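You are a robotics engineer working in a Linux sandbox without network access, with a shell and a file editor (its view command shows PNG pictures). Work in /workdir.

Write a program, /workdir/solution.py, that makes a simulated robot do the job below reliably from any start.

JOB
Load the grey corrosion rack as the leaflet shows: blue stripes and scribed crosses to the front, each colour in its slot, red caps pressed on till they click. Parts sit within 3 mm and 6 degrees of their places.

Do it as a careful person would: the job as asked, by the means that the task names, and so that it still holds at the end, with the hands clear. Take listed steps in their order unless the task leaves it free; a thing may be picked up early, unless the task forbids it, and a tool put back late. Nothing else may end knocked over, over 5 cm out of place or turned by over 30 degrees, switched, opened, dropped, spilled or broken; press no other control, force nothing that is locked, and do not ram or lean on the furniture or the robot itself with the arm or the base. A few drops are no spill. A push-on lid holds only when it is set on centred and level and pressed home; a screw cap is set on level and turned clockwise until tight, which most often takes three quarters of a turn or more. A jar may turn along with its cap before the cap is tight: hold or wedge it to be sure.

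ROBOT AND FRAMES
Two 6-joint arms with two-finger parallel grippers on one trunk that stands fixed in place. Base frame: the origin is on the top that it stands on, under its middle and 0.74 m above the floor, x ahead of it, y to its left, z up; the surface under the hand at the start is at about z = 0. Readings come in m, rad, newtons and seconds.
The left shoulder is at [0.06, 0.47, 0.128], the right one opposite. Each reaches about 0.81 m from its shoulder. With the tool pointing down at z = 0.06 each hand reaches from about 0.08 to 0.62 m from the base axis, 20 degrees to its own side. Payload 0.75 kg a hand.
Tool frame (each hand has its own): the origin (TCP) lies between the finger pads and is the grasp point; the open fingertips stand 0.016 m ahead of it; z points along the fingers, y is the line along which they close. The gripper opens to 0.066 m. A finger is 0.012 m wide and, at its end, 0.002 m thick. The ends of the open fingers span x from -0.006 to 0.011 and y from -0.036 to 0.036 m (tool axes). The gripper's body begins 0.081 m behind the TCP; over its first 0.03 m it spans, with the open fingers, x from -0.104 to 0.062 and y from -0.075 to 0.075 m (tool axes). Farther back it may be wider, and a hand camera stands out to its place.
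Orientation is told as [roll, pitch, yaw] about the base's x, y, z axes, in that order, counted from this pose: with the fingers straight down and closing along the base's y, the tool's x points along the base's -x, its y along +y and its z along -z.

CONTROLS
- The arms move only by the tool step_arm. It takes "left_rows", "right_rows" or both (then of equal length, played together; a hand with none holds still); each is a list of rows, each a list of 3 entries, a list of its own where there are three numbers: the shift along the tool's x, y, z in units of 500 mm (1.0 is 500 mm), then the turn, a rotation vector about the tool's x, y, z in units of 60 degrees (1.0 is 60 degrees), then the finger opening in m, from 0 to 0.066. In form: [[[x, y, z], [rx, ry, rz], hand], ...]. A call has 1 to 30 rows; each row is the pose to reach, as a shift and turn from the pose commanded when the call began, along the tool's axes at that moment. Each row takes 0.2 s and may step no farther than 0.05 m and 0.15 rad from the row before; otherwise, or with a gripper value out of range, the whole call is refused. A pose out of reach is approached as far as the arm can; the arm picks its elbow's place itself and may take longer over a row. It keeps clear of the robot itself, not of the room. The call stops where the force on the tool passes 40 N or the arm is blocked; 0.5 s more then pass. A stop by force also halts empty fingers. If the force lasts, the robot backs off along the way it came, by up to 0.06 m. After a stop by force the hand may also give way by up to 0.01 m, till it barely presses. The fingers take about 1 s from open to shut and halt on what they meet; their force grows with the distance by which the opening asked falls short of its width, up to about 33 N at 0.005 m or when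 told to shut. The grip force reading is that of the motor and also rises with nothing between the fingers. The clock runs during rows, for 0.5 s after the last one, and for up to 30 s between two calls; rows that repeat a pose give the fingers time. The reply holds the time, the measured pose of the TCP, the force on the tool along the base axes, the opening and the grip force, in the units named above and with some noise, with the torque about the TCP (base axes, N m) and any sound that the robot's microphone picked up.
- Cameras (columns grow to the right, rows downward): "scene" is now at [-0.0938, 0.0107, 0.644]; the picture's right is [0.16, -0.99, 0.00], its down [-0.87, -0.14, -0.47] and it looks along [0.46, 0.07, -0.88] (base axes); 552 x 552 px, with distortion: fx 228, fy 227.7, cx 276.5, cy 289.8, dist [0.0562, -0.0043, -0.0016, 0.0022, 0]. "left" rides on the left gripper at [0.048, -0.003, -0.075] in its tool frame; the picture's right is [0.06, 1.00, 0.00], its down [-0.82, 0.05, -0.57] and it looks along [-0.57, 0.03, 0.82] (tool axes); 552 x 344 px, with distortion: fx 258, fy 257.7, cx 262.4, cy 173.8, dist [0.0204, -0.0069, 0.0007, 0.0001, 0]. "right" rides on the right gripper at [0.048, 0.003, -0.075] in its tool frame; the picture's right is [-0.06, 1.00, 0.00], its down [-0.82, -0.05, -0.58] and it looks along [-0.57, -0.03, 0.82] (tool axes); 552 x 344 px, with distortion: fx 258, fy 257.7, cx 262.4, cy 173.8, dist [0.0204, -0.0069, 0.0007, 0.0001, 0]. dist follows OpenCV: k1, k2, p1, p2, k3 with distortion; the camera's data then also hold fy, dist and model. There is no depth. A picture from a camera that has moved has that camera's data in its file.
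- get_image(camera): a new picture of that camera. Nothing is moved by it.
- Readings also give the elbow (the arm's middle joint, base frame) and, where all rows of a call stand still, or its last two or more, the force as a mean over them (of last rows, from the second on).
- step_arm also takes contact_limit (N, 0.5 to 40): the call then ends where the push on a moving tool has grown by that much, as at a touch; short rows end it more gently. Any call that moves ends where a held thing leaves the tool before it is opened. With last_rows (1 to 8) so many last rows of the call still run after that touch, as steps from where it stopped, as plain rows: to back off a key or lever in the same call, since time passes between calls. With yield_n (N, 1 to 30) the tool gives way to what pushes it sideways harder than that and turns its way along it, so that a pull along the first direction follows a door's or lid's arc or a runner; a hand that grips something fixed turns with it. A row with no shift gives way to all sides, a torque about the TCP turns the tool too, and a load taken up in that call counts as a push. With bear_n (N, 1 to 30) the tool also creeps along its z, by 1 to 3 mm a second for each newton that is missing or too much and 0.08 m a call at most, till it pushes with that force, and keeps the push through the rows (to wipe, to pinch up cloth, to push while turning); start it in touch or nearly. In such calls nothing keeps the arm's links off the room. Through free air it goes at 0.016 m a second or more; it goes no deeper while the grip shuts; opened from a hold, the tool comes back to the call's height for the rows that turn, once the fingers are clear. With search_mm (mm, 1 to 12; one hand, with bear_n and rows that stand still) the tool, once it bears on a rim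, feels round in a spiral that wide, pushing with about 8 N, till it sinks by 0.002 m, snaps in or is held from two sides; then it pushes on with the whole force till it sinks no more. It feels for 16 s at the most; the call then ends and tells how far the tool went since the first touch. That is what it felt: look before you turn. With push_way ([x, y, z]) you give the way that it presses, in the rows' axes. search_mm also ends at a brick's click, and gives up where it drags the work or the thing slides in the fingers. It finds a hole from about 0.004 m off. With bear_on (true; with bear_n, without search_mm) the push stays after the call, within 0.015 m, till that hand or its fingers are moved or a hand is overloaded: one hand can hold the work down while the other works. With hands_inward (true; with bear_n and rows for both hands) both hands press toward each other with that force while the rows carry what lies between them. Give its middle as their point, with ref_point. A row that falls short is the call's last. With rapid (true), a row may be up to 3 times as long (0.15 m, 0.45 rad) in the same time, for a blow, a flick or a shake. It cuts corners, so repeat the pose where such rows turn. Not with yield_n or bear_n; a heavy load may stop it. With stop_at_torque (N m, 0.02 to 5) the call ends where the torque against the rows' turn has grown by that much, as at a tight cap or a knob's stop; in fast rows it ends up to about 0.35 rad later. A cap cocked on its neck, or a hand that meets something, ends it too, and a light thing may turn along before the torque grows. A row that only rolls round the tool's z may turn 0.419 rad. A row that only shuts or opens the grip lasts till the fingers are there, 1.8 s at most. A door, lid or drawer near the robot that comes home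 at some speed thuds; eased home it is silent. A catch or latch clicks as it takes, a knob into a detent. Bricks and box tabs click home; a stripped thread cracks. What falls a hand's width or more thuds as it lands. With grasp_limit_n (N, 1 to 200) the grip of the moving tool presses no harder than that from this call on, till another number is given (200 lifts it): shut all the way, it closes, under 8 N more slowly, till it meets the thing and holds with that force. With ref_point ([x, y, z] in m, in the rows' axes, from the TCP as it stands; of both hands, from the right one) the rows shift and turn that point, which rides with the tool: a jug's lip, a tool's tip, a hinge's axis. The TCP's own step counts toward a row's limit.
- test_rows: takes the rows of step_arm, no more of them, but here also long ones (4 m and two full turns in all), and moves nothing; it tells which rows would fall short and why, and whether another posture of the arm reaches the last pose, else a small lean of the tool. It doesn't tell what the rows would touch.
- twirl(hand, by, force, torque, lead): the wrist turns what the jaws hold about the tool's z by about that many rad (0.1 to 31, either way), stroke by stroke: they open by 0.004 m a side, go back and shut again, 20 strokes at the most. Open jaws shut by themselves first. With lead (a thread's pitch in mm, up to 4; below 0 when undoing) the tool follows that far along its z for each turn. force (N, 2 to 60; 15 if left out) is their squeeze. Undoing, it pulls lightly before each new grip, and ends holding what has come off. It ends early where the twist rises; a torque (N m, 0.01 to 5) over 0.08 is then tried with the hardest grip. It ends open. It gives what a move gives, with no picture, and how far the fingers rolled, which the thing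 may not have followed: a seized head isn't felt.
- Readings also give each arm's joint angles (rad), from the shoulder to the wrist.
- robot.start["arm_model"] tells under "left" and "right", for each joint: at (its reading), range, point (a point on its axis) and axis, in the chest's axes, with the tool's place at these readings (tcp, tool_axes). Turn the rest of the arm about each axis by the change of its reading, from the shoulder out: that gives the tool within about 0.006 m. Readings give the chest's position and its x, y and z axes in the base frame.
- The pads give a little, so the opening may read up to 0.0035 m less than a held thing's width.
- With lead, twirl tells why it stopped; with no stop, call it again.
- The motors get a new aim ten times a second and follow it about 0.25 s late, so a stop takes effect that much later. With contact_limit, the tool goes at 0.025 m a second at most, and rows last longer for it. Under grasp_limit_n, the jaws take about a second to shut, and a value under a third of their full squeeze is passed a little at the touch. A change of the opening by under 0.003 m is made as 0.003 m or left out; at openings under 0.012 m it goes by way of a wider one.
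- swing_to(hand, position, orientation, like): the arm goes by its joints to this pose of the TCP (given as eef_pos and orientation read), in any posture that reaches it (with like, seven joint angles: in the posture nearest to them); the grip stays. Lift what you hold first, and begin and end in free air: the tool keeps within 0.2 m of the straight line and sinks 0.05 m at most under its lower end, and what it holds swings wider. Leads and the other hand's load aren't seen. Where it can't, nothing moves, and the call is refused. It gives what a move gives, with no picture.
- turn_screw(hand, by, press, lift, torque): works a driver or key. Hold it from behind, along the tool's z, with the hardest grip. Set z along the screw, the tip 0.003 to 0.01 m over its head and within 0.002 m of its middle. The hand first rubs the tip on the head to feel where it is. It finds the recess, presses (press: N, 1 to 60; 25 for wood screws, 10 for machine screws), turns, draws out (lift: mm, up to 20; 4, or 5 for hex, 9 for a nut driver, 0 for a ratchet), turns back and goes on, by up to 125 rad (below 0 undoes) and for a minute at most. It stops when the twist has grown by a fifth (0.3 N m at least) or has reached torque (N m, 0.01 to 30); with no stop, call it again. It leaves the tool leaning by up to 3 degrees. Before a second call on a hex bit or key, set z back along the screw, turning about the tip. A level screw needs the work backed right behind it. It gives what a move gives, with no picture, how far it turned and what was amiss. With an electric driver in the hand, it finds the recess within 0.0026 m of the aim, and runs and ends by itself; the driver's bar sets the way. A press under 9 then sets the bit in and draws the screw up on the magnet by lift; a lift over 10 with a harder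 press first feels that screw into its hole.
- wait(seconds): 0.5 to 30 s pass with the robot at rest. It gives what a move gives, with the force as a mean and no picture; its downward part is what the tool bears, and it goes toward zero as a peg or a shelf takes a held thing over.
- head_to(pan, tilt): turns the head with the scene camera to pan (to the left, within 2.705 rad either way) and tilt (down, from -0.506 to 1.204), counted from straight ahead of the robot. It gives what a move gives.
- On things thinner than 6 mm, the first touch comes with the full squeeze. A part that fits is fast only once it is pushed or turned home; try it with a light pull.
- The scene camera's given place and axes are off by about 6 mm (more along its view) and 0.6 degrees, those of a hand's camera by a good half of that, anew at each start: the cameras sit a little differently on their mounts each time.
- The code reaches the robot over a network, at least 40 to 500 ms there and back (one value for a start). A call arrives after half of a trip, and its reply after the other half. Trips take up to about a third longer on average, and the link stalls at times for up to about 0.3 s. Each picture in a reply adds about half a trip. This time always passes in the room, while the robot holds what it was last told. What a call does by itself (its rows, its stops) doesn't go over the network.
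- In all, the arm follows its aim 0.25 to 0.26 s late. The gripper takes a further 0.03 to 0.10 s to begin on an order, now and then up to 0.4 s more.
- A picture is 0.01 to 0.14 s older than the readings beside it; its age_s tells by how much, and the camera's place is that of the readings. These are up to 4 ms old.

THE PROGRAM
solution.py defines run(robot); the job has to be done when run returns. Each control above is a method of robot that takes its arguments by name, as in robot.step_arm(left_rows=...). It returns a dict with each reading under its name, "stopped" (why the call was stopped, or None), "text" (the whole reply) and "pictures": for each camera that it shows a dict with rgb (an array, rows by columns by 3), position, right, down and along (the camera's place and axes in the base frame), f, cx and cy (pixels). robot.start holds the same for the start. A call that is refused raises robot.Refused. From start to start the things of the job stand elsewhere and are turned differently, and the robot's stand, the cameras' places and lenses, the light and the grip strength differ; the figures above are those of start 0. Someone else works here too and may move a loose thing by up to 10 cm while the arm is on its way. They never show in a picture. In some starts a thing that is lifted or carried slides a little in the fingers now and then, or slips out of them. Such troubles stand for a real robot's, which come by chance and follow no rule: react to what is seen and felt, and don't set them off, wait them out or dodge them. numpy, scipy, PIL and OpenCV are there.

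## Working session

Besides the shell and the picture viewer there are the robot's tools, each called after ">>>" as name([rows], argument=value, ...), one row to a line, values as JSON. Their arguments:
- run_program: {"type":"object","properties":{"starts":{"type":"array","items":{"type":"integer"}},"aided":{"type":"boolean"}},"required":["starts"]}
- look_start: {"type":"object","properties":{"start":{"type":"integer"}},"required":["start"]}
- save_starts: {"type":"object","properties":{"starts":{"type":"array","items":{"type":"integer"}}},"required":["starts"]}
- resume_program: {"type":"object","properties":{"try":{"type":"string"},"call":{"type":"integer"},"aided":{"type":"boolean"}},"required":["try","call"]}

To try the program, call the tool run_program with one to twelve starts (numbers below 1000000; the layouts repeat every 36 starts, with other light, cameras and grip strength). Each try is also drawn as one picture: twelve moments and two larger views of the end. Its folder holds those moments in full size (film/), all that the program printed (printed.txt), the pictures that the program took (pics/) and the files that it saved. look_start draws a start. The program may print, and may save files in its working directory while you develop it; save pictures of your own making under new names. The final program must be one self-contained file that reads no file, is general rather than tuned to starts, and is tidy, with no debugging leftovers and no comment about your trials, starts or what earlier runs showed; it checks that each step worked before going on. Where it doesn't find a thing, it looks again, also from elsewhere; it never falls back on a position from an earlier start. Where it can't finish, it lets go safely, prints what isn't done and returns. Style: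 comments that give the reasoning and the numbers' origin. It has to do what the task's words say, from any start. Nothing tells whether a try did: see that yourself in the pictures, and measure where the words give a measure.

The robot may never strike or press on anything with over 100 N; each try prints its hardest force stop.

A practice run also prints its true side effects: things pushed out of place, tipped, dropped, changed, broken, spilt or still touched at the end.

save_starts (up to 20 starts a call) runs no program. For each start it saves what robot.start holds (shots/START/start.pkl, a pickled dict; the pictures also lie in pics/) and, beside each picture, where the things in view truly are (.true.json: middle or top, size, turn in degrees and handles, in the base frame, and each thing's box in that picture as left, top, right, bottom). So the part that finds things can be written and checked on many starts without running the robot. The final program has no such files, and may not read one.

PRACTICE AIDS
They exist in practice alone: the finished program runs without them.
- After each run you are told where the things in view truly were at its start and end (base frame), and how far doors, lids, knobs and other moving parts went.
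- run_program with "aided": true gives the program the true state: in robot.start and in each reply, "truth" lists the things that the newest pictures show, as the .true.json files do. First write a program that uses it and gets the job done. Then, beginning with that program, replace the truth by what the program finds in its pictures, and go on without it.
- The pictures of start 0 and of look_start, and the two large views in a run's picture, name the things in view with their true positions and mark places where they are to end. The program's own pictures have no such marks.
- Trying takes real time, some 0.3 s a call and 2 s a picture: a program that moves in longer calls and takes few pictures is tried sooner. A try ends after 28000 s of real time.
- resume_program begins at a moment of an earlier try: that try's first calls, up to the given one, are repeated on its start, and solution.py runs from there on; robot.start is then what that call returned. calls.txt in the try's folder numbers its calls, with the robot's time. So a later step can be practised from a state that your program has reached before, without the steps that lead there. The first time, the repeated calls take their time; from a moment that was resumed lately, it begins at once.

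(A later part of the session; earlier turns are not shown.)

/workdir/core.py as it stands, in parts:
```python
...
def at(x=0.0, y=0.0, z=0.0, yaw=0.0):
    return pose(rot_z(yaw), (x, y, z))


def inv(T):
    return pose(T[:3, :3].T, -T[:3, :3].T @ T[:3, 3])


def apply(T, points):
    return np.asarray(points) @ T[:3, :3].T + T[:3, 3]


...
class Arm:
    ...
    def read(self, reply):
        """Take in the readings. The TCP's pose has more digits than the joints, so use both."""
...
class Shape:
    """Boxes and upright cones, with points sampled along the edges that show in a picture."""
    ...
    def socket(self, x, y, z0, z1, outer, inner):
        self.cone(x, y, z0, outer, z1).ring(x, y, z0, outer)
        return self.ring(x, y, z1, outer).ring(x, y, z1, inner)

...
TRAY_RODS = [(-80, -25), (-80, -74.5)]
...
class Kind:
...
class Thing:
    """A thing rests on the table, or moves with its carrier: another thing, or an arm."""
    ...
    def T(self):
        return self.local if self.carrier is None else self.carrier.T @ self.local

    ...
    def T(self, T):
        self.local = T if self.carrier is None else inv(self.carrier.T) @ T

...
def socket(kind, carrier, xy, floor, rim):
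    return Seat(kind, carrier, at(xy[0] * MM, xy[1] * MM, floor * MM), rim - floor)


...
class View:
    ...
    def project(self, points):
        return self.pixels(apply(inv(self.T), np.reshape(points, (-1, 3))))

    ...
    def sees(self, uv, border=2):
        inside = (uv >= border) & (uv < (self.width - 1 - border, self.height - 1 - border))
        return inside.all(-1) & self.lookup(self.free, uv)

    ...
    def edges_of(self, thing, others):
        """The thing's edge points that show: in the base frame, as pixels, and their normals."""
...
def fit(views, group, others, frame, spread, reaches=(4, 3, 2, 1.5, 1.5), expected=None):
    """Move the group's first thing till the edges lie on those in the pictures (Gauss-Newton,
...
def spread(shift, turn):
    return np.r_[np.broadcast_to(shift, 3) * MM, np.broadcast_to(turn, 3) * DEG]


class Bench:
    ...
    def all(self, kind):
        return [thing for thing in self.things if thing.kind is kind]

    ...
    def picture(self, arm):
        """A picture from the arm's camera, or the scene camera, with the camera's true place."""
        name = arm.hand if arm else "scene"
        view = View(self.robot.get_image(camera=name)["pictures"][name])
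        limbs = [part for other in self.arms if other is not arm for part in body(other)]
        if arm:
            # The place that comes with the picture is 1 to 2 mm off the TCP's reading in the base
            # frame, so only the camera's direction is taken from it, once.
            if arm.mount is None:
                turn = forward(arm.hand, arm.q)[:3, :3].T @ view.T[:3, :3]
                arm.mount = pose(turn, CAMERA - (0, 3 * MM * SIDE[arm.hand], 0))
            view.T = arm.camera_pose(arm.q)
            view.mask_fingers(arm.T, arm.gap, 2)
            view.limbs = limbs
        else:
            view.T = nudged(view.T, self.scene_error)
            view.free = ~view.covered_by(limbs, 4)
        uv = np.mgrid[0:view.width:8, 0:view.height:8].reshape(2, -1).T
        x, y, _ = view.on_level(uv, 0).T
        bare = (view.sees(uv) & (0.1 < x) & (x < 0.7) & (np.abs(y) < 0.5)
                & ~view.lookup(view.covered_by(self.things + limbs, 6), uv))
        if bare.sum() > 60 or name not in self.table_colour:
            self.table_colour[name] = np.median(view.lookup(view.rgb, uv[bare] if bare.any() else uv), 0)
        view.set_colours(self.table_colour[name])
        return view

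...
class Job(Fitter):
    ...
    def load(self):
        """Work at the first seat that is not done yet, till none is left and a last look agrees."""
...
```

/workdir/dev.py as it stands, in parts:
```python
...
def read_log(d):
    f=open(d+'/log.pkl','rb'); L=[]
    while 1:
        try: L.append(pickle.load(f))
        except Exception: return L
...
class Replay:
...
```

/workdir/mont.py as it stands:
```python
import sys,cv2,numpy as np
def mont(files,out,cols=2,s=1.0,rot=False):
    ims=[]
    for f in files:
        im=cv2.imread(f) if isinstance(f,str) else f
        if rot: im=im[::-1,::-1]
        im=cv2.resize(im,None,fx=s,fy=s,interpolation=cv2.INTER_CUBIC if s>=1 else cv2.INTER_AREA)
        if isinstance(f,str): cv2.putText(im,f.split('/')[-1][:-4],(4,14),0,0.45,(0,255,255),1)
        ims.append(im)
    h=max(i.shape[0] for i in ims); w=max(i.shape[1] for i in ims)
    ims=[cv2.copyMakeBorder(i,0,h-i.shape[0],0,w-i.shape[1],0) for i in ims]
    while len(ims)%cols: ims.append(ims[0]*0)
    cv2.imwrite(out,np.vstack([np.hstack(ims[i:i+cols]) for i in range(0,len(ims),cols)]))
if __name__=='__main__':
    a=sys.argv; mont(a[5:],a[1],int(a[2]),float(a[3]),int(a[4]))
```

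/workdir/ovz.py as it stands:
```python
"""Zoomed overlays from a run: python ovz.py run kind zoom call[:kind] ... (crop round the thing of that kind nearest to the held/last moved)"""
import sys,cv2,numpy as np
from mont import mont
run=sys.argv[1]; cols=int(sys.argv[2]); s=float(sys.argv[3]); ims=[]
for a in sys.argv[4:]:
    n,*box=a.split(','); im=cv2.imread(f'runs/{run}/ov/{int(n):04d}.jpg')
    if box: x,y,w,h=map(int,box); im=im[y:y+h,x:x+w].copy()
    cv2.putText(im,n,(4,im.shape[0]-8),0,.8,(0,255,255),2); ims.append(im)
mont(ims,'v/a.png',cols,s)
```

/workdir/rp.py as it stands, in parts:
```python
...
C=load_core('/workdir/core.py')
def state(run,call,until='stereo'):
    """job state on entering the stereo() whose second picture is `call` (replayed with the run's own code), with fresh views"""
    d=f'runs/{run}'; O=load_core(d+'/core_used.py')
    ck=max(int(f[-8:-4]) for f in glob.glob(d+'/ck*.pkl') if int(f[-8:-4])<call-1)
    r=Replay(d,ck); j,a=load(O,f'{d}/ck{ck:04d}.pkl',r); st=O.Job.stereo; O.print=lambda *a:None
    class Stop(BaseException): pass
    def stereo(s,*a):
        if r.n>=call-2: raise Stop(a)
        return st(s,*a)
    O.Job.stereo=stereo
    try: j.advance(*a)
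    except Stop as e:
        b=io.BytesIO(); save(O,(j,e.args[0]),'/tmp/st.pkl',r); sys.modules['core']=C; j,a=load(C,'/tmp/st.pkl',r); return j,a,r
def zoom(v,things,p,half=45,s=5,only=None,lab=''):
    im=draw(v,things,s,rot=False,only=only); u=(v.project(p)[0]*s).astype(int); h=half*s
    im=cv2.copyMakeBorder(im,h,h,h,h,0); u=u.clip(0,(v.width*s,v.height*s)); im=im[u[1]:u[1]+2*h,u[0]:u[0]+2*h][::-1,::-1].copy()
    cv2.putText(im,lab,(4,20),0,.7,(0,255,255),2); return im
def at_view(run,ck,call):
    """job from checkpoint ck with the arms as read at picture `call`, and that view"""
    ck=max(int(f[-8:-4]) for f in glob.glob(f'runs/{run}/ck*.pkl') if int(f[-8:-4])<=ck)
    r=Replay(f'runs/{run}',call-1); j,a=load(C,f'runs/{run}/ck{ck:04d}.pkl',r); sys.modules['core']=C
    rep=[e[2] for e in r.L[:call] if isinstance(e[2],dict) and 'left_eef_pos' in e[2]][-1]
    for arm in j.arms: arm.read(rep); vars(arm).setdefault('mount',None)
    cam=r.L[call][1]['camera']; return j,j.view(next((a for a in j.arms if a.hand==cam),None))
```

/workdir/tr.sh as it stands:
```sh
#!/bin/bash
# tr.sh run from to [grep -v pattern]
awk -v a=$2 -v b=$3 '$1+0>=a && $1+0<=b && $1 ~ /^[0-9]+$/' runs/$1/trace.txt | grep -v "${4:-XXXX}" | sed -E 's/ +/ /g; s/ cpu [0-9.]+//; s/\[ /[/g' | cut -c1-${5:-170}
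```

View /workdir/v/a.png

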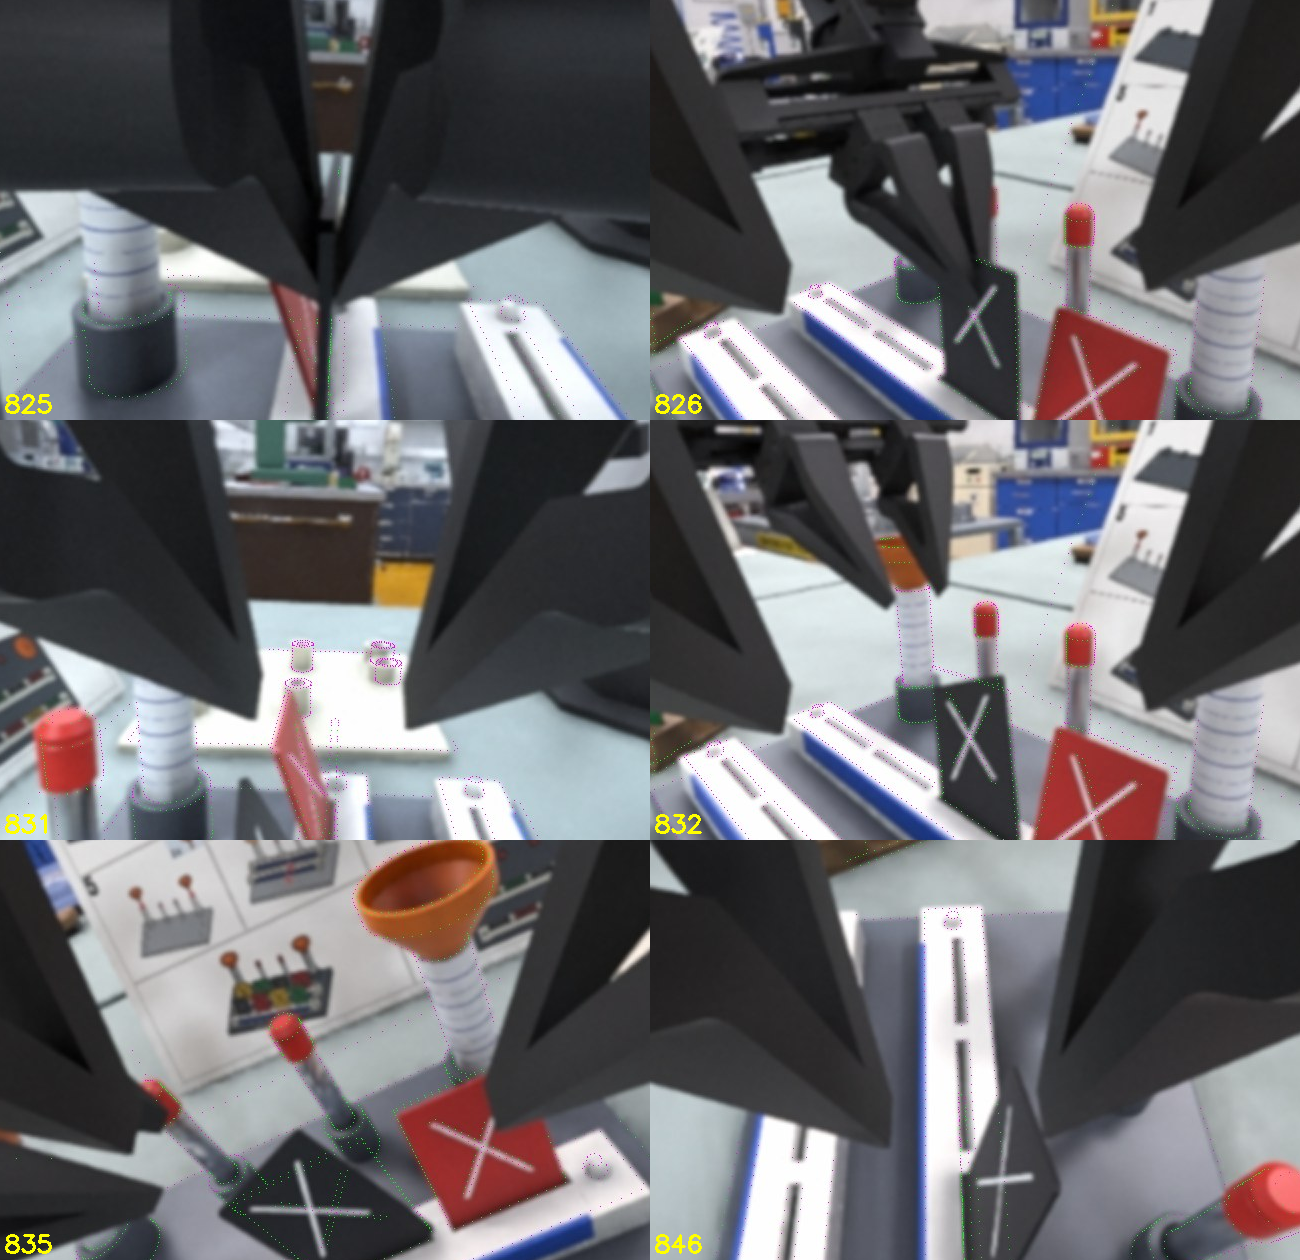

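```bash
cd /workdir && grep -l "left the tool" runs/*/trace.txt runs/*/calls.txt 2>/dev/null; ls runs | wc -l; ls runs | tail -32 | tr '\n' ' '; ./tr.sh 023_start5 1028 1046 'fit ' 150;  ./tr.sh 023_start7 826 826 XX
```

```text
runs/023_start5/trace.txt
54
014_start0 015_start0 015_start1 015_start2 015_start3 016_start0 016_start1 016_start2 016_start3 017_start0 017_start1 017_start2 017_start3 018_start0 019_start10 019_start11 019_start4 019_start5 019_start6 019_start7 019_start8 019_start9 020_start4 020_start5 020_start6 020_start7 021_start5 022_start4 023_start5 023_start7 023_start8 023_start9 1028 1699 sits green panel 0.71 askew False [-0.5 -1. -0.6 -0.2 0.4 0.1]
1028 1699 verify green panel -> None
1028 1699 choose 
1028 1699 MOVE left yellow panel [321. 320. 14.] -> [353. 185. 30.] cost 0.1 (g0.0 pick 0.1 put 0.0) slant 0 cam high open 28 depth 15 q [-0.5 -0. 2.1
1029 1701 fingers 28 -> 28.1
1032 1705 look_again yellow panel -> True
1033 1707 line [-1.1 -0.2 0.5] 2mrad gap 28.1 ~
1034 1709 line [0.1 -0.3 -0.7] 4mrad gap 28.1 
1035 1710 fingers 0 -> 0.9
1036 1713 !! step_arm stopped in row 7 (left hand): the held thing left the tool; the commanded pose is now the measured one None
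1036 1713 line [-0.3 0.3 0.1] 2mrad gap 0.0 ~
1036 1713 PRINT Trying again, as the left arm was stopped: stopped in row 7 (left hand): the held thing left the tool; the commanded pose is now the m
1036 1713 RECOVER
1038 1715 fingers 0 -> 0.0
1042 1727 inspect yellow panel -> False
1042 1727 recognise yellow panel 0.33 [541.5 -687. 1. ] [-1. -0.3 0. ]
1042 1727 recognise yellow panel 0.59 [280.2 -653.1 1. ] [0. 1. -0.]
1042 1727 recognise yellow panel 0.83 [-35.2 578.1 1. ] [-1. -0. 0.]
1042 1727 recognise yellow panel 0.73 [347.9 324.3 1. ] [0.3 1. -0. ]
1042 1727 recognise yellow panel 0.46 [492.5 -693.9 1. ] [-0.3 1. -0. ]
1044 1737 fingers 66 -> 66.0
1046 1738 recognise yellow panel 1.33 [-79.5 600.5 1. ] [0. -1. 0.]
1046 1738 inspect yellow panel -> True
1046 1738 try_guesses yellow panel -> True
1046 1738 track_down yellow panel -> True
1046 1738 relocate -> None
1046 1738 choose 
1046 1738 MOVE left yellow panel [333. 381. 14.] -> [353. 185. 30.] cost 0.1 (g0.0 pick 0.1 put 0.0) slant 0 cam high open 28 depth 15 q [-0.3 -0.1 2.
 826 1372 fit rack 2v 0.60 [0.2 -0.1 -0.3 -0. 0. 0. ]
 826 1372 fit rack 1v 0.17 [0. -0.2 0.3 0. 0. 0. ]
 826 1372 fit rack 1v 0.83 [0.1 -0. 0.1 0. -0. -0. ]
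 826 1372 fit bar 2v 0.73 [-0. -0. 0.1 0. -0. 0. ]
 826 1372 fit black panel 2v 0.76 [-0.3 0.2 0.8 -0.2 0.1 0. ]
 826 1372 fit black panel 2v 0.76 [-0.3 0.2 -1.2 -0.2 0.1 0. ]
 826 1372 fit black panel 2v 0.43 [-7.9 0.2 7.9 -0.2 0.9 -0. ]
 826 1372 measure_held -> False
```

```bash
cd /workdir && grep -n "MOVE\|PRINT\|!!" runs/023_start5/trace.txt | sed -E 's/ +/ /g; s/ q [\[0].*//' | cut -d: -f2- | cut -c1-140
```

```text
 79 147 MOVE right rod [ 223. -223. 10.] -> [432. 130. 23.] cost 1.9 (g1.3 pick 0.4 put 0.3) slant 45 cam low open 30 depth 26
 105 190 MOVE right rod [ 217. -275. 10.] -> [432. 59. 23.] cost 0.8 (g0.6 pick 0.2 put 0.1) slant 30 cam low open 30 depth 26
 132 232 MOVE left cap [ 227. -172. 10.] -> [432. 130. 105.] cost 2.6 (g1.4 pick 1.2 put 0.0) slant 30 cam low open 29 depth 12
 173 304 !! step_arm None snap
 175 307 MOVE right cap [225. -98. 17.] -> [432. 60. 104.] cost 7.6 (g4.7 pick 2.5 put 0.4) slant 75 cam high open 29 depth 12
 216 376 !! step_arm None snap
 218 378 MOVE left tube [ 389. -163. 10.] -> [431. 207. 23.] cost 2.2 (g1.3 pick 0.7 put 0.2) slant 45 cam low open 42 depth 28
 248 430 MOVE right tube [ 380. -260. 10.] -> [433. -17. 24.] cost 0.2 (g0.1 pick 0.0 put 0.1) slant 15 cam low open 42 depth 28
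 276 476 MOVE right funnel [ 314. -405. 0.] -> [ 307. -158. 10.] cost 0.0 (g0.0 pick 0.0 put 0.0) slant 0 cam high open 66 depth 25
 312 533 PRINT Trying again, as the funnel is not in its seat.
 436 734 MOVE right funnel [ 557. -239. 0.] -> [ 308. -159. 10.] cost 0.1 (g0.1 pick 0.0 put 0.0) slant 15 cam low open 66 depth 25
 481 802 MOVE left funnel [ 308. -159. 10.] -> [432. 207. 85.] cost 1.4 (g1.3 pick 0.0 put 0.1) slant 45 cam low open 66 depth 38
 486 812 PRINT Trying again, as the funnel lies otherwise than it seemed.
 486 812 MOVE left funnel [ 301. -159. 10.] -> [432. 207. 85.] cost 2.1 (g1.7 pick 0.3 put 0.1) slant 45 cam high open 66 depth 38
 500 842 PRINT Trying again, as the tube is not in its seat.
 733 1230 MOVE left funnel [292. 551. 229.] -> [ 308. -159. 10.] cost 0.3 (g0.0 pick 0.0 put 0.3) slant 45 cam high open 66 depth 25
 739 1246 PRINT Trying again, as the funnel has slid in the fingers.
 740 1248 MOVE left funnel [ 305. -159. 47.] -> [ 307. -158. 10.] cost 4.3 (g0.0 pick 0.0 put 0.3) slant 48 cam high open 66 depth 25
 776 1297 PRINT Trying again, as the funnel has slid in the fingers.
 777 1299 MOVE left funnel [ 307. -159. 48.] -> [ 307. -158. 11.] cost 0.3 (g0.0 pick 0.0 put 0.3) slant 56 cam high open 66 depth 25
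 820 1371 PRINT Trying again, as the funnel does not go into its seat.
 821 1372 MOVE left funnel [ 308. -162. 47.] -> [ 307. -158. 10.] cost 0.3 (g0.0 pick 0.0 put 0.3) slant 60 cam high open 66 depth 25
 859 1426 PRINT Trying again, as the funnel does not go into its seat.
 860 1428 MOVE left funnel [ 308. -161. 46.] -> [433. -17. 85.] cost 0.3 (g0.0 pick 0.0 put 0.3) slant 67 cam high open 66 depth 38
 886 1467 MOVE left bar [539. 496. 0.] -> [356. 95. 23.] cost 1.8 (g0.4 pick 0.3 put 1.1) slant 0 cam high open 49 depth 29
 913 1517 MOVE left bar [432. 419. 0.] -> [291. 95. 23.] cost 1.7 (g0.4 pick 1.0 put 0.3) slant 0 cam high open 49 depth 29
 950 1576 MOVE left red panel [283. 450. 14.] -> [353. 5. 30.] cost 2.0 (g0.1 pick 0.2 put 1.7) slant 10 cam low open 28 depth 5
 977 1620 MOVE left black panel [346. 437. 14.] -> [353. 65. 30.] cost 0.9 (g0.0 pick 0.1 put 0.7) slant 0 cam high open 28 depth 9
1002 1660 MOVE left green panel [259. 332. 14.] -> [353. 125. 30.] cost 0.8 (g0.0 pick 0.1 put 0.7) slant 0 cam high open 28 depth 9
1028 1699 MOVE left yellow panel [321. 320. 14.] -> [353. 185. 30.] cost 0.1 (g0.0 pick 0.1 put 0.0) slant 0 cam high open 28 depth 15
1036 1713 !! step_arm stopped in row 7 (left hand): the held thing left the tool; the commanded pose is now the measured one None
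1036 1713 PRINT Trying again, as the left arm was stopped: stopped in row 7 (left hand): the held thing left the tool; the commanded pose is
1046 1738 MOVE left yellow panel [333. 381. 14.] -> [353. 185. 30.] cost 0.1 (g0.0 pick 0.1 put 0.0) slant 0 cam high open 28 depth 15
1076 1791 MOVE left green panel [271. 391. 14.] -> [287. 5. 30.] cost 0.5 (g0.2 pick 0.2 put 0.1) slant 20 cam low open 28 depth 15
1106 1838 PRINT Trying again, as no hand can bring a panel to its seat.
1106 1838 PRINT Trying again, as no hand can bring a panel to its seat.
1106 1838 PRINT Trying again, as no hand can bring a panel to its seat.
1106 1838 PRINT Trying again, as no hand can bring a panel to its seat.
1106 1838 PRINT Trying again, as no hand can bring a panel to its seat.
1106 1838 MOVE left red panel [295. 512. 14.] -> [287. 126. 30.] cost 0.2 (g0.0 pick 0.2 put 0.0) slant 0 cam high open 28 depth 15
1111 1852 PRINT Trying again, as the red panel is not where it was.
1137 1907 MOVE left red panel [297. 501. 14.] -> [287. 126. 30.] cost 0.3 (g0.1 pick 0.2 put 0.1) slant 10 cam low open 28 depth 15
1169 1968 MOVE left black panel [360. 496. 14.] -> [286. 185. 30.] cost 0.2 (g0.0 pick 0.2 put 0.0) slant 0 cam high open 28 depth 15
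1173 1977 PRINT Trying again, as the black panel lies otherwise than it seemed.
1173 1977 MOVE left black panel [360. 490. 14.] -> [286. 185. 30.] cost 0.3 (g0.1 pick 0.2 put 0.1) slant 10 cam low open 28 depth 15
1178 1984 PRINT Trying again, as the black panel lies otherwise than it seemed.
1178 1984 MOVE left black panel [361. 497. 14.] -> [286. 185. 30.] cost 0.4 (g0.0 pick 0.1 put 0.3) slant 0 cam high open 28 depth 15
1217 2065 PRINT Not done: tubes, funnels, panels of the front row.
```

```bash
cd /workdir && ./tr.sh 023_start5 286 312 'fit rack' 130 | grep -v "fit tray 1v"; ls runs/023_start5/ov | awk '$1+0>286 && $1+0<315' | tr '\n' ' '; grep -h "MOVE.*funnel.*depth 25" runs/0[12]*/trace.txt | wc -l
```

```text
 286 498 line [-0.5 0. 0.4] 4mrad gap 52.9 ~
 290 501 fit tray 2v 0.58 [-0.5 0.1 -0.2 0.1 0. -0.2]
 290 501 fit funnel 2v 0.85 [0. -0.2 -0.5 -0.2 0.6 -0. ]
 290 501 fit funnel 2v 0.85 [0. -0.2 -0.5 -0.2 0.6 -0. ]
 290 501 fit funnel 2v 0.84 [0.7 -0.2 -2.2 -0.2 8.1 -0. ]
 290 501 fit funnel 2v 0.39 [-0.2 -0.2 1.5 -0.2 -1.6 0. ]
 290 501 measure_held -> False
 291 504 line [0.4 -1.5 0.5] 4mrad gap 52.9 
 292 506 line [-0.8 -1.1 -0.8] 6mrad gap 52.9 
 293 509 line [1.4 2.4 3. ] 10mrad gap 49.9 
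 294 511 line [2.5 1.6 3.3] 12mrad gap 46.5 
 297 512 fit tray 2v 0.56 [-0.5 0. -0.1 0. 0. -0. ]
 297 512 fit funnel 2v 0.15 [0.3 0.1 0.3 -0. 2.3 0. ]
 297 512 fit funnel 2v 0.31 [1.1 -0.3 -1.3 0.1 3.4 -0. ]
 297 512 fit funnel 2v 0.31 [0.3 0. 0.7 0.1 -0.3 0. ]
 297 512 fit funnel 2v 0.22 [-0.4 -0.1 -0.6 -0.1 -3.5 0. ]
 297 512 measure_held -> False
 299 516 fingers 66 -> 66.0
 300 518 line [0.6 0.1 0.7] 4mrad gap 66.0 ~
 303 519 fit tray 2v 0.58 [-0.1 -0.3 -0.1 0.1 0. 0. ]
 303 519 fit funnel 2v 0.21 [-1.2 0. -0.9 0.3 2. 0. ]
 303 519 fit funnel 2v 0.21 [1.2 -0.7 -0.3 -1.8 -0.2 -0. ]
 303 519 sits funnel 0.00 askew False [-0.8 -0. -0.9 0.3 2. 0. ]
 306 522 fit funnel 1v 0.15 [0.3 -0.1 -0.6 0. -0.6 -0. ]
 306 522 fit funnel 1v 0.21 [0.3 -0. -0.3 -0.1 -1.1 -0. ]
 306 522 sits funnel 0.00 askew False [0.1 -0.1 -0.6 0. -0.6 -0. ]
 309 527 fit funnel 1v 0.12 [-0. -0.1 0.3 -0. -0.2 0. ]
 309 527 fit funnel 1v 0.15 [0.2 -0.2 0.3 0.6 0.1 0. ]
 309 527 sits funnel 0.00 askew False [-0.1 -0.1 0.3 -0. -0.2 0. ]
 312 533 fit funnel 1v 0.13 [-0.1 0.3 0.4 -0.3 0.3 -0. ]
 312 533 fit funnel 1v 0.15 [0.4 0.1 -0.5 -0.9 -0.5 0. ]
 312 533 sits funnel 0.13 askew False [-0.1 0.4 0.4 -0.3 0.3 -0. ]
 312 533 verify funnel -> the funnel is not in its seat
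 312 533 PRINT Trying again, as the funnel is not in its seat.
 312 533 RECOVER
0289.jpg 0290.jpg 0296.jpg 0297.jpg 0302.jpg 0303.jpg 0306.jpg 0309.jpg 0312.jpg 6
```

```bash
cd /workdir && python ovz.py 023_start5 2 1 289,250,150,650,420 290,250,150,650,420 296,250,150,650,420 297,250,150,650,420
```

```text
(no output)
```

View /workdir/v/a.png

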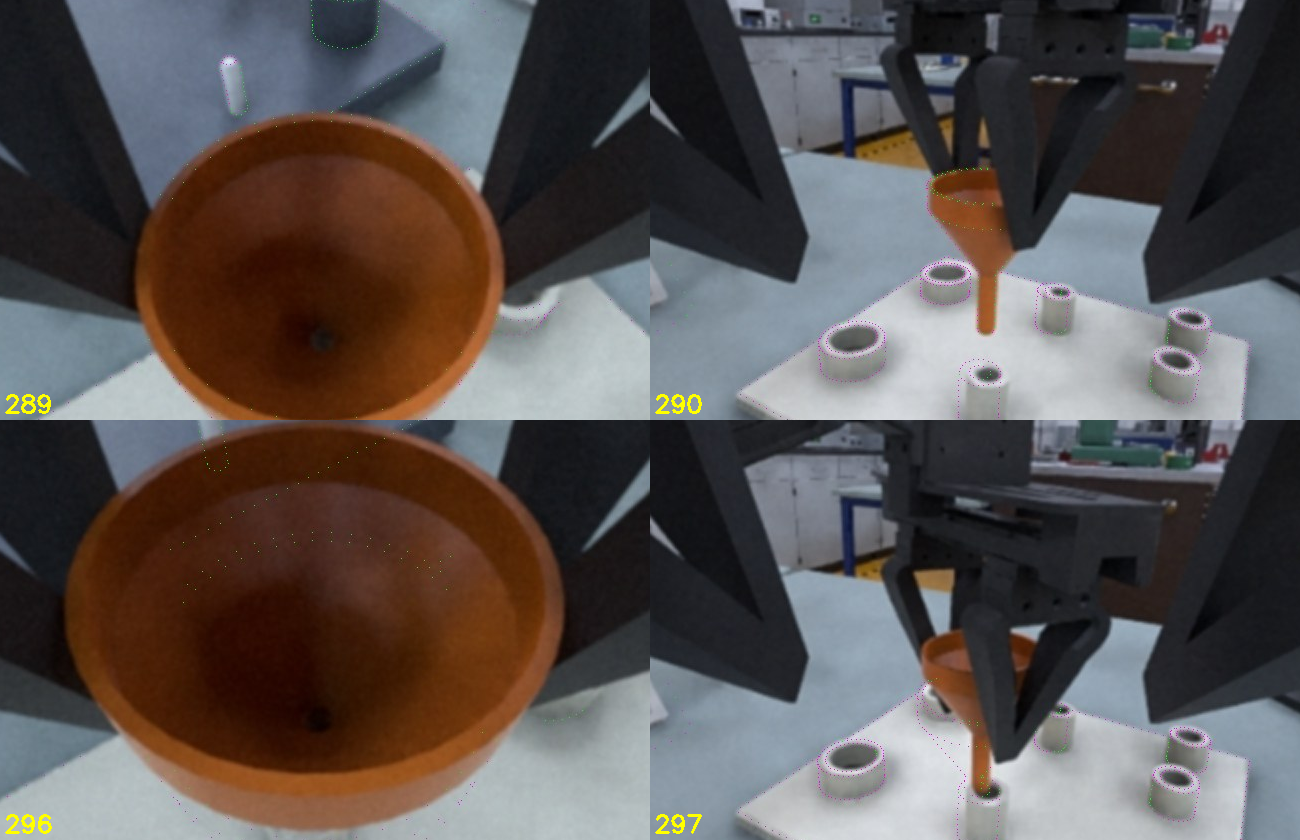

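```bash
cd /workdir && cat > q2.py <<'E'
import sys
from rp import *
ims=[]
for run,call in [('023_start5',290),('023_start5',454),('023_start5',739)]:
    L=[int(f[-8:-4]) for f in sorted(glob.glob(f'runs/{run}/ov/*.jpg'))]
    call=[c for c in L if c>=call and c-1 in L][0]
    j,(arm,seat),r=state(run,call)
    views,_=j.stereo(arm,seat)
    for v in views:
        for xy in C.TRAY_FUNNELS+C.TRAY_RODS[:1]:
            p=C.apply(j.tray.T,np.r_[xy,25]*1e-3)
            if v.sees(v.project(p))[0] and v is views[1]: ims.append(zoom(v,j.things,p,30,6,lab=f'{call} {xy}'))
mont(ims,'v/a.png',3,1)
E
python q2.py
```

```text
Traceback (most recent call last):
  File "/workdir/q2.py", line 7, in <module>
    j,(arm,seat),r=state(run,call)
                   ~~~~~^^^^^^^^^^
  File "/workdir/rp.py", line 15, in state
    try: j.advance(*a)
         ~~~~~~~~~^^^^
  File "runs/023_start5/core_used.py", line 2328, in advance
    self.carry_out(plan)
    ~~~~~~~~~~~~~~^^^^^^
  File "runs/023_start5/core_used.py", line 2091, in carry_out
    self.insert(arm, seat, place)
    ~~~~~~~~~~~^^^^^^^^^^^^^^^^^^
  File "runs/023_start5/core_used.py", line 2032, in insert
    raise Trouble(f"the {thing} has slid in the fingers")
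core.Trouble: the funnel has slid in the fingers
```

```bash
cd /workdir && sed -i "s/('023_start5',739)/('023_start5',744)/" q2.py && python q2.py
```

```text
(no output)
```

View /workdir/v/a.png

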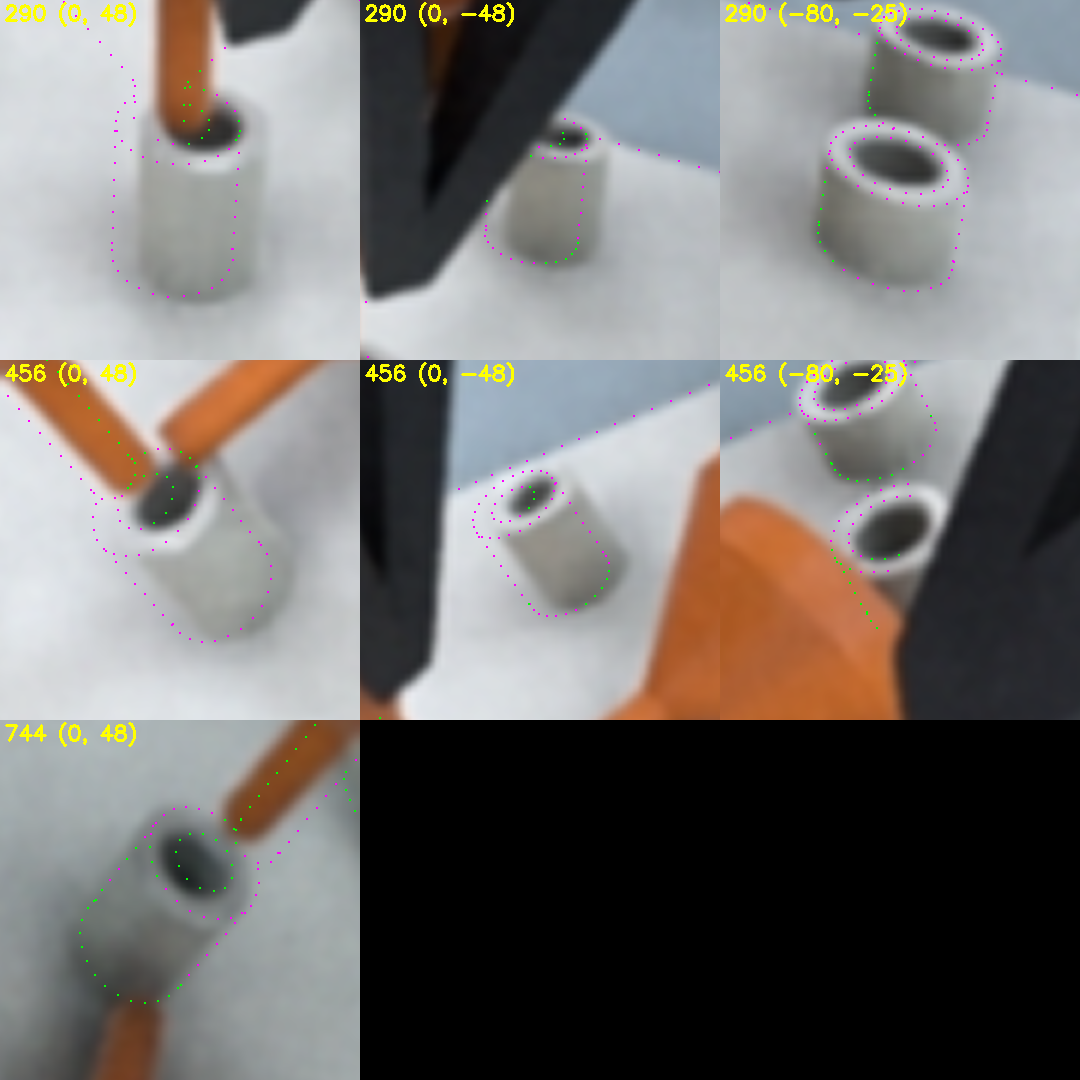

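```bash
cd /workdir && cat > q2.py <<'E'
import sys
from rp import *
res={}
for run in ['023_start5','023_start7','023_start8','023_start9']:
    d=f'runs/{run}'; L=read_log(d)
    cks=sorted(int(f[-8:-4]) for f in glob.glob(d+'/ck*.pkl'))
    calls=[n for n,e in enumerate(L) if e[0]=='get_image' and e[1]['camera']!='scene' and n>200][:70]
    r=Replay(d,0)
    for call in calls:
        ck=max(c for c in cks if c<call); r.n=call-1
        j,a=load(C,f'{d}/ck{ck:04d}.pkl',r)
        rep=[e[2] for e in L[:call] if isinstance(e[2],dict) and 'left_eef_pos' in e[2]][-1]
        for arm in j.arms: arm.read(rep)
        v=j.picture(next(a for a in j.arms if a.hand==L[call][1]['camera']))
        if np.linalg.norm(j.tray.middle-v.eye)>.33 or len(v.edges_of(j.tray,j.things)[0])<150: continue
        if C.fit([v],[j.tray],j.things,C.at(*j.tray.middle),C.ON_LEVEL)[0]<.5: continue
        for name,xys,top,o,i in (('tube',C.TRAY_TUBES,24.6,18,14),('rod',C.TRAY_RODS,27.4,11.5,8.2),('fun',[(-4,48),(-4,-48)],35,10,5.2)):
            for xy in xys:
                k=C.Kind('s',C.Shape(2).socket(0,0,10,top,o,i),None); t=C.Thing(k,j.tray.T@C.at(xy[0]*1e-3,xy[1]*1e-3))
                oth=[x for x in j.things if x is not j.tray]
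                if len(v.edges_of(t,oth)[0])<45: continue
                s=C.fit([v],[t],oth,t.T,C.spread((3,3,.01),.01))[0]
                if s>.55: res.setdefault((name,xy),[]).append((C.inv(j.tray.T)@t.T)[:2,3]*1e3)
for k,v in res.items(): print(k,len(v),np.median(v,0).round(2),np.std(v,0).round(2))
E
python q2.py
```

```text
('tube', (82, -48)) 19 [ 81.9 -48.1] [0.8 0.9]
('fun', (-4, -48)) 14 [ -4.4 -47.8] [0.3 0.8]
('tube', (82, 48)) 30 [81.8 48.5] [0.4 0.8]
('fun', (-4, 48)) 8 [-4.2 48. ] [0.5 1.1]
('rod', (-80, -25)) 9 [-79.5 -24.9] [0.5 0.5]
('rod', (-80, -74.5)) 4 [-79.4 -74.5] [0.2 0.4]
```

```bash
cd /workdir && ./tr.sh 023_start5 490 500 'fit rack' 130; cat > q2.py <<'E'
from rp import *
ims=[]
for run,ck,calls in [('023_start5',486,(495,496,498,500)),('023_start8',222,None),('023_start9',250,None)]:
    L=read_log(f'runs/{run}')
    if not calls: calls=[n for n,e in enumerate(L) if e[0]=='get_image' and n>ck+25][:2]; ck=calls[0]
    for call in calls:
        if L[call][0]!='get_image': continue
        j,v=at_view(run,ck,call)
        for t in j.all(C.TUBE):
            if v.sees(v.project(t.middle))[0] and np.linalg.norm(t.middle-v.eye)<.33: ims.append(zoom(v,j.things,t.middle,65,3,only=[t],lab=f'{call}'))
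mont(ims[:8],'v/a.png',4,1)
E
python q2.py
```

```text
 490 821 fit funnel 1v 0.94 [0.3 -0. -0.2 0. -0. -0.5]
 490 821 fit funnel 1v 0.94 [-0. -0.1 -0.2 -0. -0. 0. ]
 490 821 look_again funnel -> True
 491 822 line [0.2 0.8 -0.7] 5mrad gap 66.0 ~
 492 824 line [-1.3 -0.8 1.1] 5mrad gap 66.0 
 493 826 line [0.3 -0.1 -0.1] 3mrad gap 66.0 
 494 828 fingers 0 -> 52.9
 495 830 line [-0.6 0.4 -3.3] 8mrad gap 52.9 ~
 500 842 fit tube 2v 0.00 [0. -0. -0. 0. 0. 0.]
 500 842 fit tube 2v 0.00 [0. -0. -0. 0. -0. -0.]
 500 842 fit tube 2v 0.00 [0. -0. -0. 0. -0. -0.]
 500 842 sits tube 0.00 askew False [0. 0. 0. 0. 0. 0.]
 500 842 verify tube -> the tube is not in its seat
 500 842 measure_held -> the tube is not in its seat
 500 842 PRINT Trying again, as the tube is not in its seat.
 500 842 RECOVERTraceback (most recent call last):
  File "/workdir/q2.py", line 11, in <module>
    mont(ims[:8],'v/a.png',4,1)
    ~~~~^^^^^^^^^^^^^^^^^^^^^^^
  File "/workdir/mont.py", line 10, in mont
    h=max(i.shape[0] for i in ims); w=max(i.shape[1] for i in ims)
ValueError: max() iterable argument is empty
```

```bash
cd /workdir && ./tr.sh 023_start7 335 372 'fit rack\|fingers' 110 | head -50; ./tr.sh 023_start7 440 460 'fit \|fingers' 110 | tail -8;  ./tr.sh 023_start7 684 703 'fit rack\|fingers\|line' 110 | grep -v "fit [^b]"
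```

```text
 336 566 fit bar 1v 0.71 [-0. 0. 0.1 -0. -0. -0.1]
 336 566 inspect bar -> True
 339 570 fit bar 1v 0.70 [-0.5 0.8 -0. 0. 0. -0.2]
 342 573 fit bar 1v 0.76 [0.3 -0.5 -0. 0. 0. 0. ]
 345 576 fit bar 1v 0.74 [0.4 -1.5 -0. 0. 0. -0. ]
 345 576 inspect bar -> False
 345 576 choose the bar is not where it was
 345 576 PRINT Trying again, as the bar is not where it was.
 345 576 RECOVER
 349 585 fit tray 1v 0.71 [2.8 3.7 -0. -0. -0. -0.2]
 349 585 fit stand 1v 0.87 [-0.1 -0. -0.2 -0. 0. 0.1]
 349 585 fit bar 1v 0.98 [2.1 -1. 0. 0. -0. 0.1]
 349 585 fit bar 1v 0.96 [5.2 -1.4 0. 0. -0. 0.3]
 349 585 fit bar 1v 0.96 [5.2 -1.4 0. 0. -0. 0.3]
 352 590 fit bar 1v 0.74 [0.4 -1.3 0. 0. -0. 0. ]
 354 592 fit bar 1v 0.76 [-0. -1.3 -0. 0. 0. 0. ]
 356 594 fit bar 1v 0.73 [0.1 -1.1 -0. 0. -0. 0.1]
 356 594 inspect bar -> False
 356 594 recognise bar 1.14 [691.3 148.1 0. ] [-0. -0. 1.]
 359 598 fit bar 1v 0.70 [-0.5 0.4 0. 0. -0. -0.3]
 362 600 fit bar 1v 0.78 [1. -1.3 -0.1 0. 0. 0. ]
 364 602 fit bar 1v 0.74 [0.1 -1.1 0. 0. -0. -0. ]
 364 602 inspect bar -> False
 364 602 try_guesses bar -> False
 367 606 try_guesses bar -> False
 370 610 recognise bar 0.91 [771.8 23.5 0. ] [0. 0. 1.]
 450 734 recognise bar 0.76 [752. -450.9 0. ] [-0. 0. 1.]
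 457 743 inspect bar -> False
 457 743 try_guesses bar -> False
 460 749 try_guesses bar -> False
 460 749 track_down bar -> False
 460 749 relocate -> None
 460 749 choose 
 460 749 MOVE left bar [427. 266. 0.] -> [289. -107. 22.] cost 2.2 (g0.7 pick 0.7 put 0.9) slant 20 cam low op
 684 1119 fit bar 1v 0.77 [-0.6 -0.7 0.1 0. -0. -0.1]
 687 1122 fit bar 1v 0.77 [-0.4 0. 0.1 0. -0. 0. ]
 690 1127 fit bar 1v 0.84 [-0.2 -1.6 0.1 -0. -0. -0. ]
 690 1127 inspect bar -> False
 690 1127 choose the bar is not where it was
 690 1127 PRINT Trying again, as the bar is not where it was.
 690 1127 RECOVER
 695 1141 fit bar 1v 0.98 [-0.7 -0.3 -0. 0. -0. 0.2]
 695 1141 fit bar 1v 0.98 [-0.7 -0.3 -0. 0. -0. 0.2]
 698 1146 fit bar 1v 0.76 [-0.4 -0.8 0.2 0. -0. 0.1]
 700 1148 fit bar 1v 0.79 [-0.9 -0.8 0.2 0. -0. -0.1]
 703 1153 fit bar 1v 0.71 [-0.1 -1. 0.1 -0. -0. 0.2]
 703 1153 inspect bar -> True
 703 1153 relocate -> None
 703 1153 choose 
 703 1153 MOVE right bar [160. -243. 1.] -> [289. -106. 24.] cost 1.3 (g0.4 pick 0.1 put 0.8) slant 0 cam high
```

```bash
cd /workdir && python ovz.py 023_start7 2 0.6 339 345 684 690
```

```text
(no output)
```

View /workdir/v/a.png

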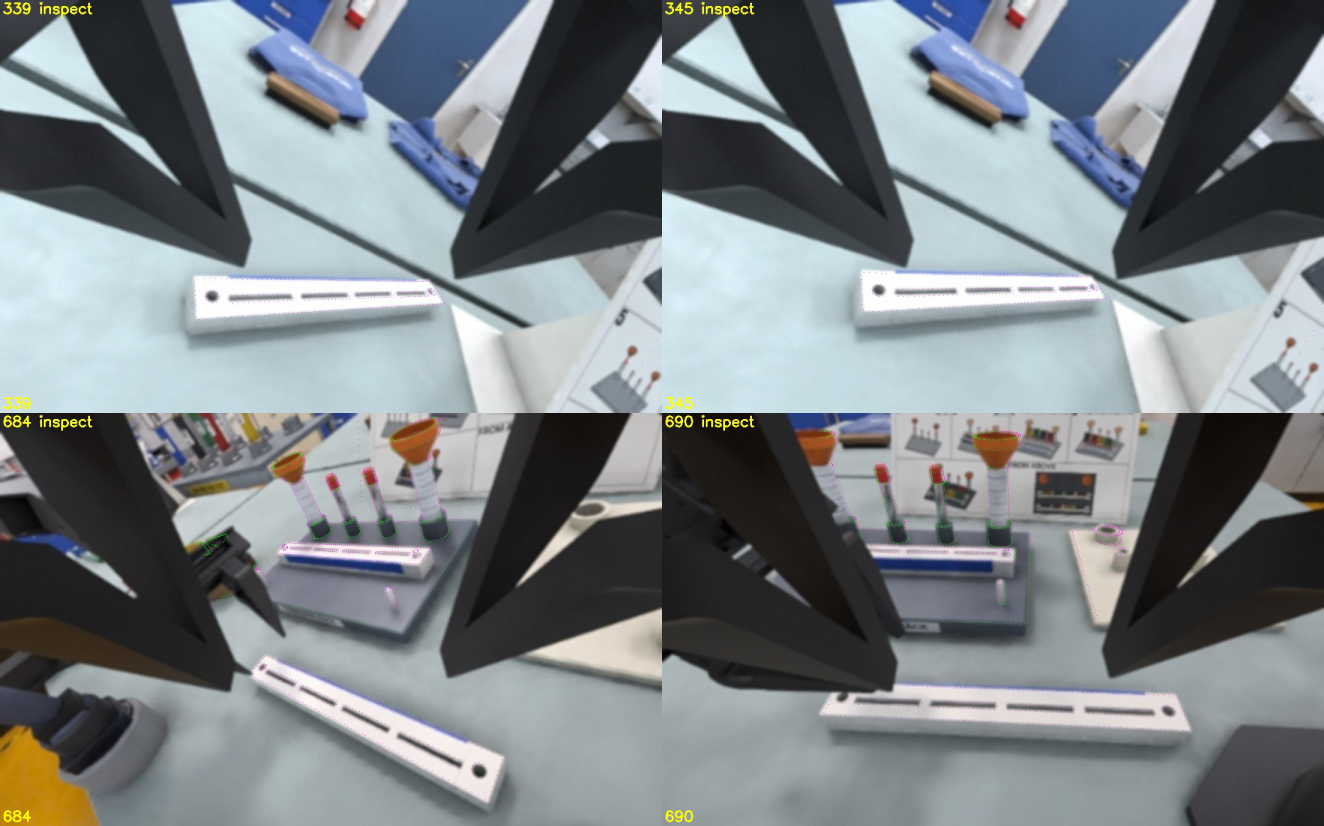

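```bash
cd /workdir && ./tr.sh 023_start5 1106 1180 'fit rack\|fingers\|line\|PRINT Trying again, as no\|RECOVER\|choose' 120 | grep -v "fit [bcft]\|fit rod" | sed 's/ cost.*//' | head -60; python - <<'E'
import re
print(open('/workdir/runs/023_start5/printed.txt').read()[-600:])
E
```

```text
1106 1838 fit green panel 2v 0.74 [0.5 -0.3 -0.5 -0.2 -1.4 -1.1]
1106 1838 fit green panel 2v 0.62 [0.5 0.2 -0.3 -0.1 -1.2 0.6]
1106 1838 sits green panel 0.74 askew False [0.1 -0.3 -0.5 -0.2 -1.4 -1.1]
1106 1838 verify green panel -> None
1106 1838 MOVE left red panel [295. 512. 14.] -> [287. 126. 30.]
1111 1852 fit stand 1v 0.36 [-0.1 0.5 -0. 0. 0. 0.2]
1111 1852 fit red panel 1v 0.43 [0.4 -0. 0. 0.1 0.9 0.4]
1111 1852 look_again red panel -> False
1111 1852 PRINT Trying again, as the red panel is not where it was.
1115 1864 fit stand 1v 0.52 [-2. -4. 0. -0. -0. -0.5]
1115 1864 fit yellow panel 1v 0.19 [-6.3 -0.6 -0. -0. -0. 5.7]
1115 1864 fit stand 1v 0.52 [-2. -4. 0. -0. -0. -0.5]
1119 1870 fit stand 1v 0.42 [-0.2 0.1 0. 0. 0. -0.8]
1122 1876 fit stand 1v 0.47 [0.1 0.1 0.1 0. -0. 0.3]
1122 1876 inspect stand -> True
1122 1876 fit red panel 1v 0.76 [-2.5 -5.1 -0. -0. -0. 2.6]
1125 1881 fit stand 1v 0.70 [2.3 0.1 0.1 0. -0.1 1.5]
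1125 1881 inspect red panel -> True
1125 1881 fit yellow panel 1v 0.19 [-6.3 -0.6 -0. -0. -0. 5.7]
1125 1881 recognise yellow panel 0.82 [-36.5 578.1 1. ] [-1. -0. 0.]
1125 1881 recognise yellow panel 0.78 [407.9 367.8 1. ] [-0.8 -0.5 -0. ]
1125 1881 recognise yellow panel 0.73 [497. -603.7 1. ] [-1. 0. 0.]
1125 1881 recognise yellow panel 0.90 [230.1 -604.1 1. ] [1. 0. 0.]
1125 1881 recognise yellow panel 0.52 [589.6 -653.5 1. ] [0. 1. -0.]
1128 1887 recognise yellow panel 0.75 [250. -604.1 1. ] [1. -0. -0.]
1128 1887 fit yellow panel 1v 0.44 [-0. 1.1 0. -0. 0. 0.1]
1131 1892 recognise yellow panel 0.62 [311.3 -608.4 1. ] [-1. -0. -0.]
1134 1899 recognise yellow panel 0.62 [310. -603.6 1. ] [-1. 0. 0.]
1134 1899 inspect yellow panel -> False
1137 1907 recognise yellow panel 1.35 [-78.9 525.4 1. ] [-0. 1. -0.]
1137 1907 fit yellow panel 1v 0.72 [-0. -0. -0. -0. 0. -0.]
1137 1907 inspect yellow panel -> True
1137 1907 try_guesses yellow panel -> True
1137 1907 track_down yellow panel -> True
1137 1907 relocate -> None
1137 1907 MOVE left red panel [297. 501. 14.] -> [287. 126. 30.]
1143 1926 fit stand 1v 0.68 [-0.7 0.8 0.2 0. -0.1 -0. ]
1143 1926 fit red panel 1v 0.88 [0.1 0.9 -0.2 -0.3 -0.4 -0.3]
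1143 1926 look_again red panel -> True
1151 1939 fit red panel 2v 0.58 [-3.6 -0.1 2. 0. 1.2 0.3]
1151 1939 fit red panel 2v 0.78 [-0.5 -0.1 0.5 0. -0.5 0.4]
1151 1939 fit red panel 2v 0.34 [-3.1 0.2 10.4 0.5 7.3 0.5]
1151 1939 measure_held -> True
1159 1952 fit red panel 2v 0.65 [0.5 -0.1 -1.4 0. 0.4 -0. ]
1159 1952 fit red panel 2v 0.65 [-0.9 -0.1 0.5 0.1 1.6 -0.1]
1159 1952 measure_held -> False
1165 1959 fit red panel 2v 0.57 [1. 0.7 -0.5 -0.8 -1.9 -0.2]
1165 1959 fit red panel 2v 0.66 [-0.4 -0.5 -2.4 0.9 0.1 1.7]
1165 1959 sits red panel 0.58 askew True [-2.2 -1.1 1.8 1.2 -4.1 1.6]
1169 1968 fit red panel 1v 0.88 [-0.1 0.4 0. 0. -3. -0.6]
1169 1968 fit red panel 1v 0.57 [0.4 0.6 -0.5 -0.3 0.6 -0.2]
1169 1968 sits red panel 0.88 askew False [-1.2 0.4 0. 0. -3. -0.6]
1169 1968 verify red panel -> None
1169 1968 MOVE left black panel [360. 496. 14.] -> [286. 185. 30.]
1173 1977 fit stand 1v 0.60 [0.8 0.9 -0. -0. -0.1 0.2]
1173 1977 look_again black panel -> True
1173 1977 PRINT Trying again, as the black panel lies otherwise than it seemed.
1173 1977 MOVE left black panel [360. 490. 14.] -> [286. 185. 30.]
1178 1984 fit stand 1v 0.63 [-0.2 2.3 0.1 0. 0. -0.3]
1178 1984 look_again black panel -> True
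Trying again, as the funnel is not in its seat. x1; Trying again, as the funnel lies otherwise than it seemed. x1; Trying again, as the tube is not in its seat. x1; Trying again, as the funnel has slid in the fingers. x2; Trying again, as the funnel does not go into its seat. x2; Trying again, as the left arm was stopped: stopped in row 7 (left hand x1; Trying again, as no hand can bring a panel to its seat. x5; Trying again, as the red panel is not where it was. x1; Trying again, as the black panel lies otherwise than it seemed. x2; Not done: tubes, funnels, panels of the front row. x1
```

```bash
cd /workdir && python ovz.py 023_start5 2 1 1032,250,200,650,480 1111,250,200,650,480 1119,250,200,650,480 1173,250,200,650,480
```

```text
(no output)
```

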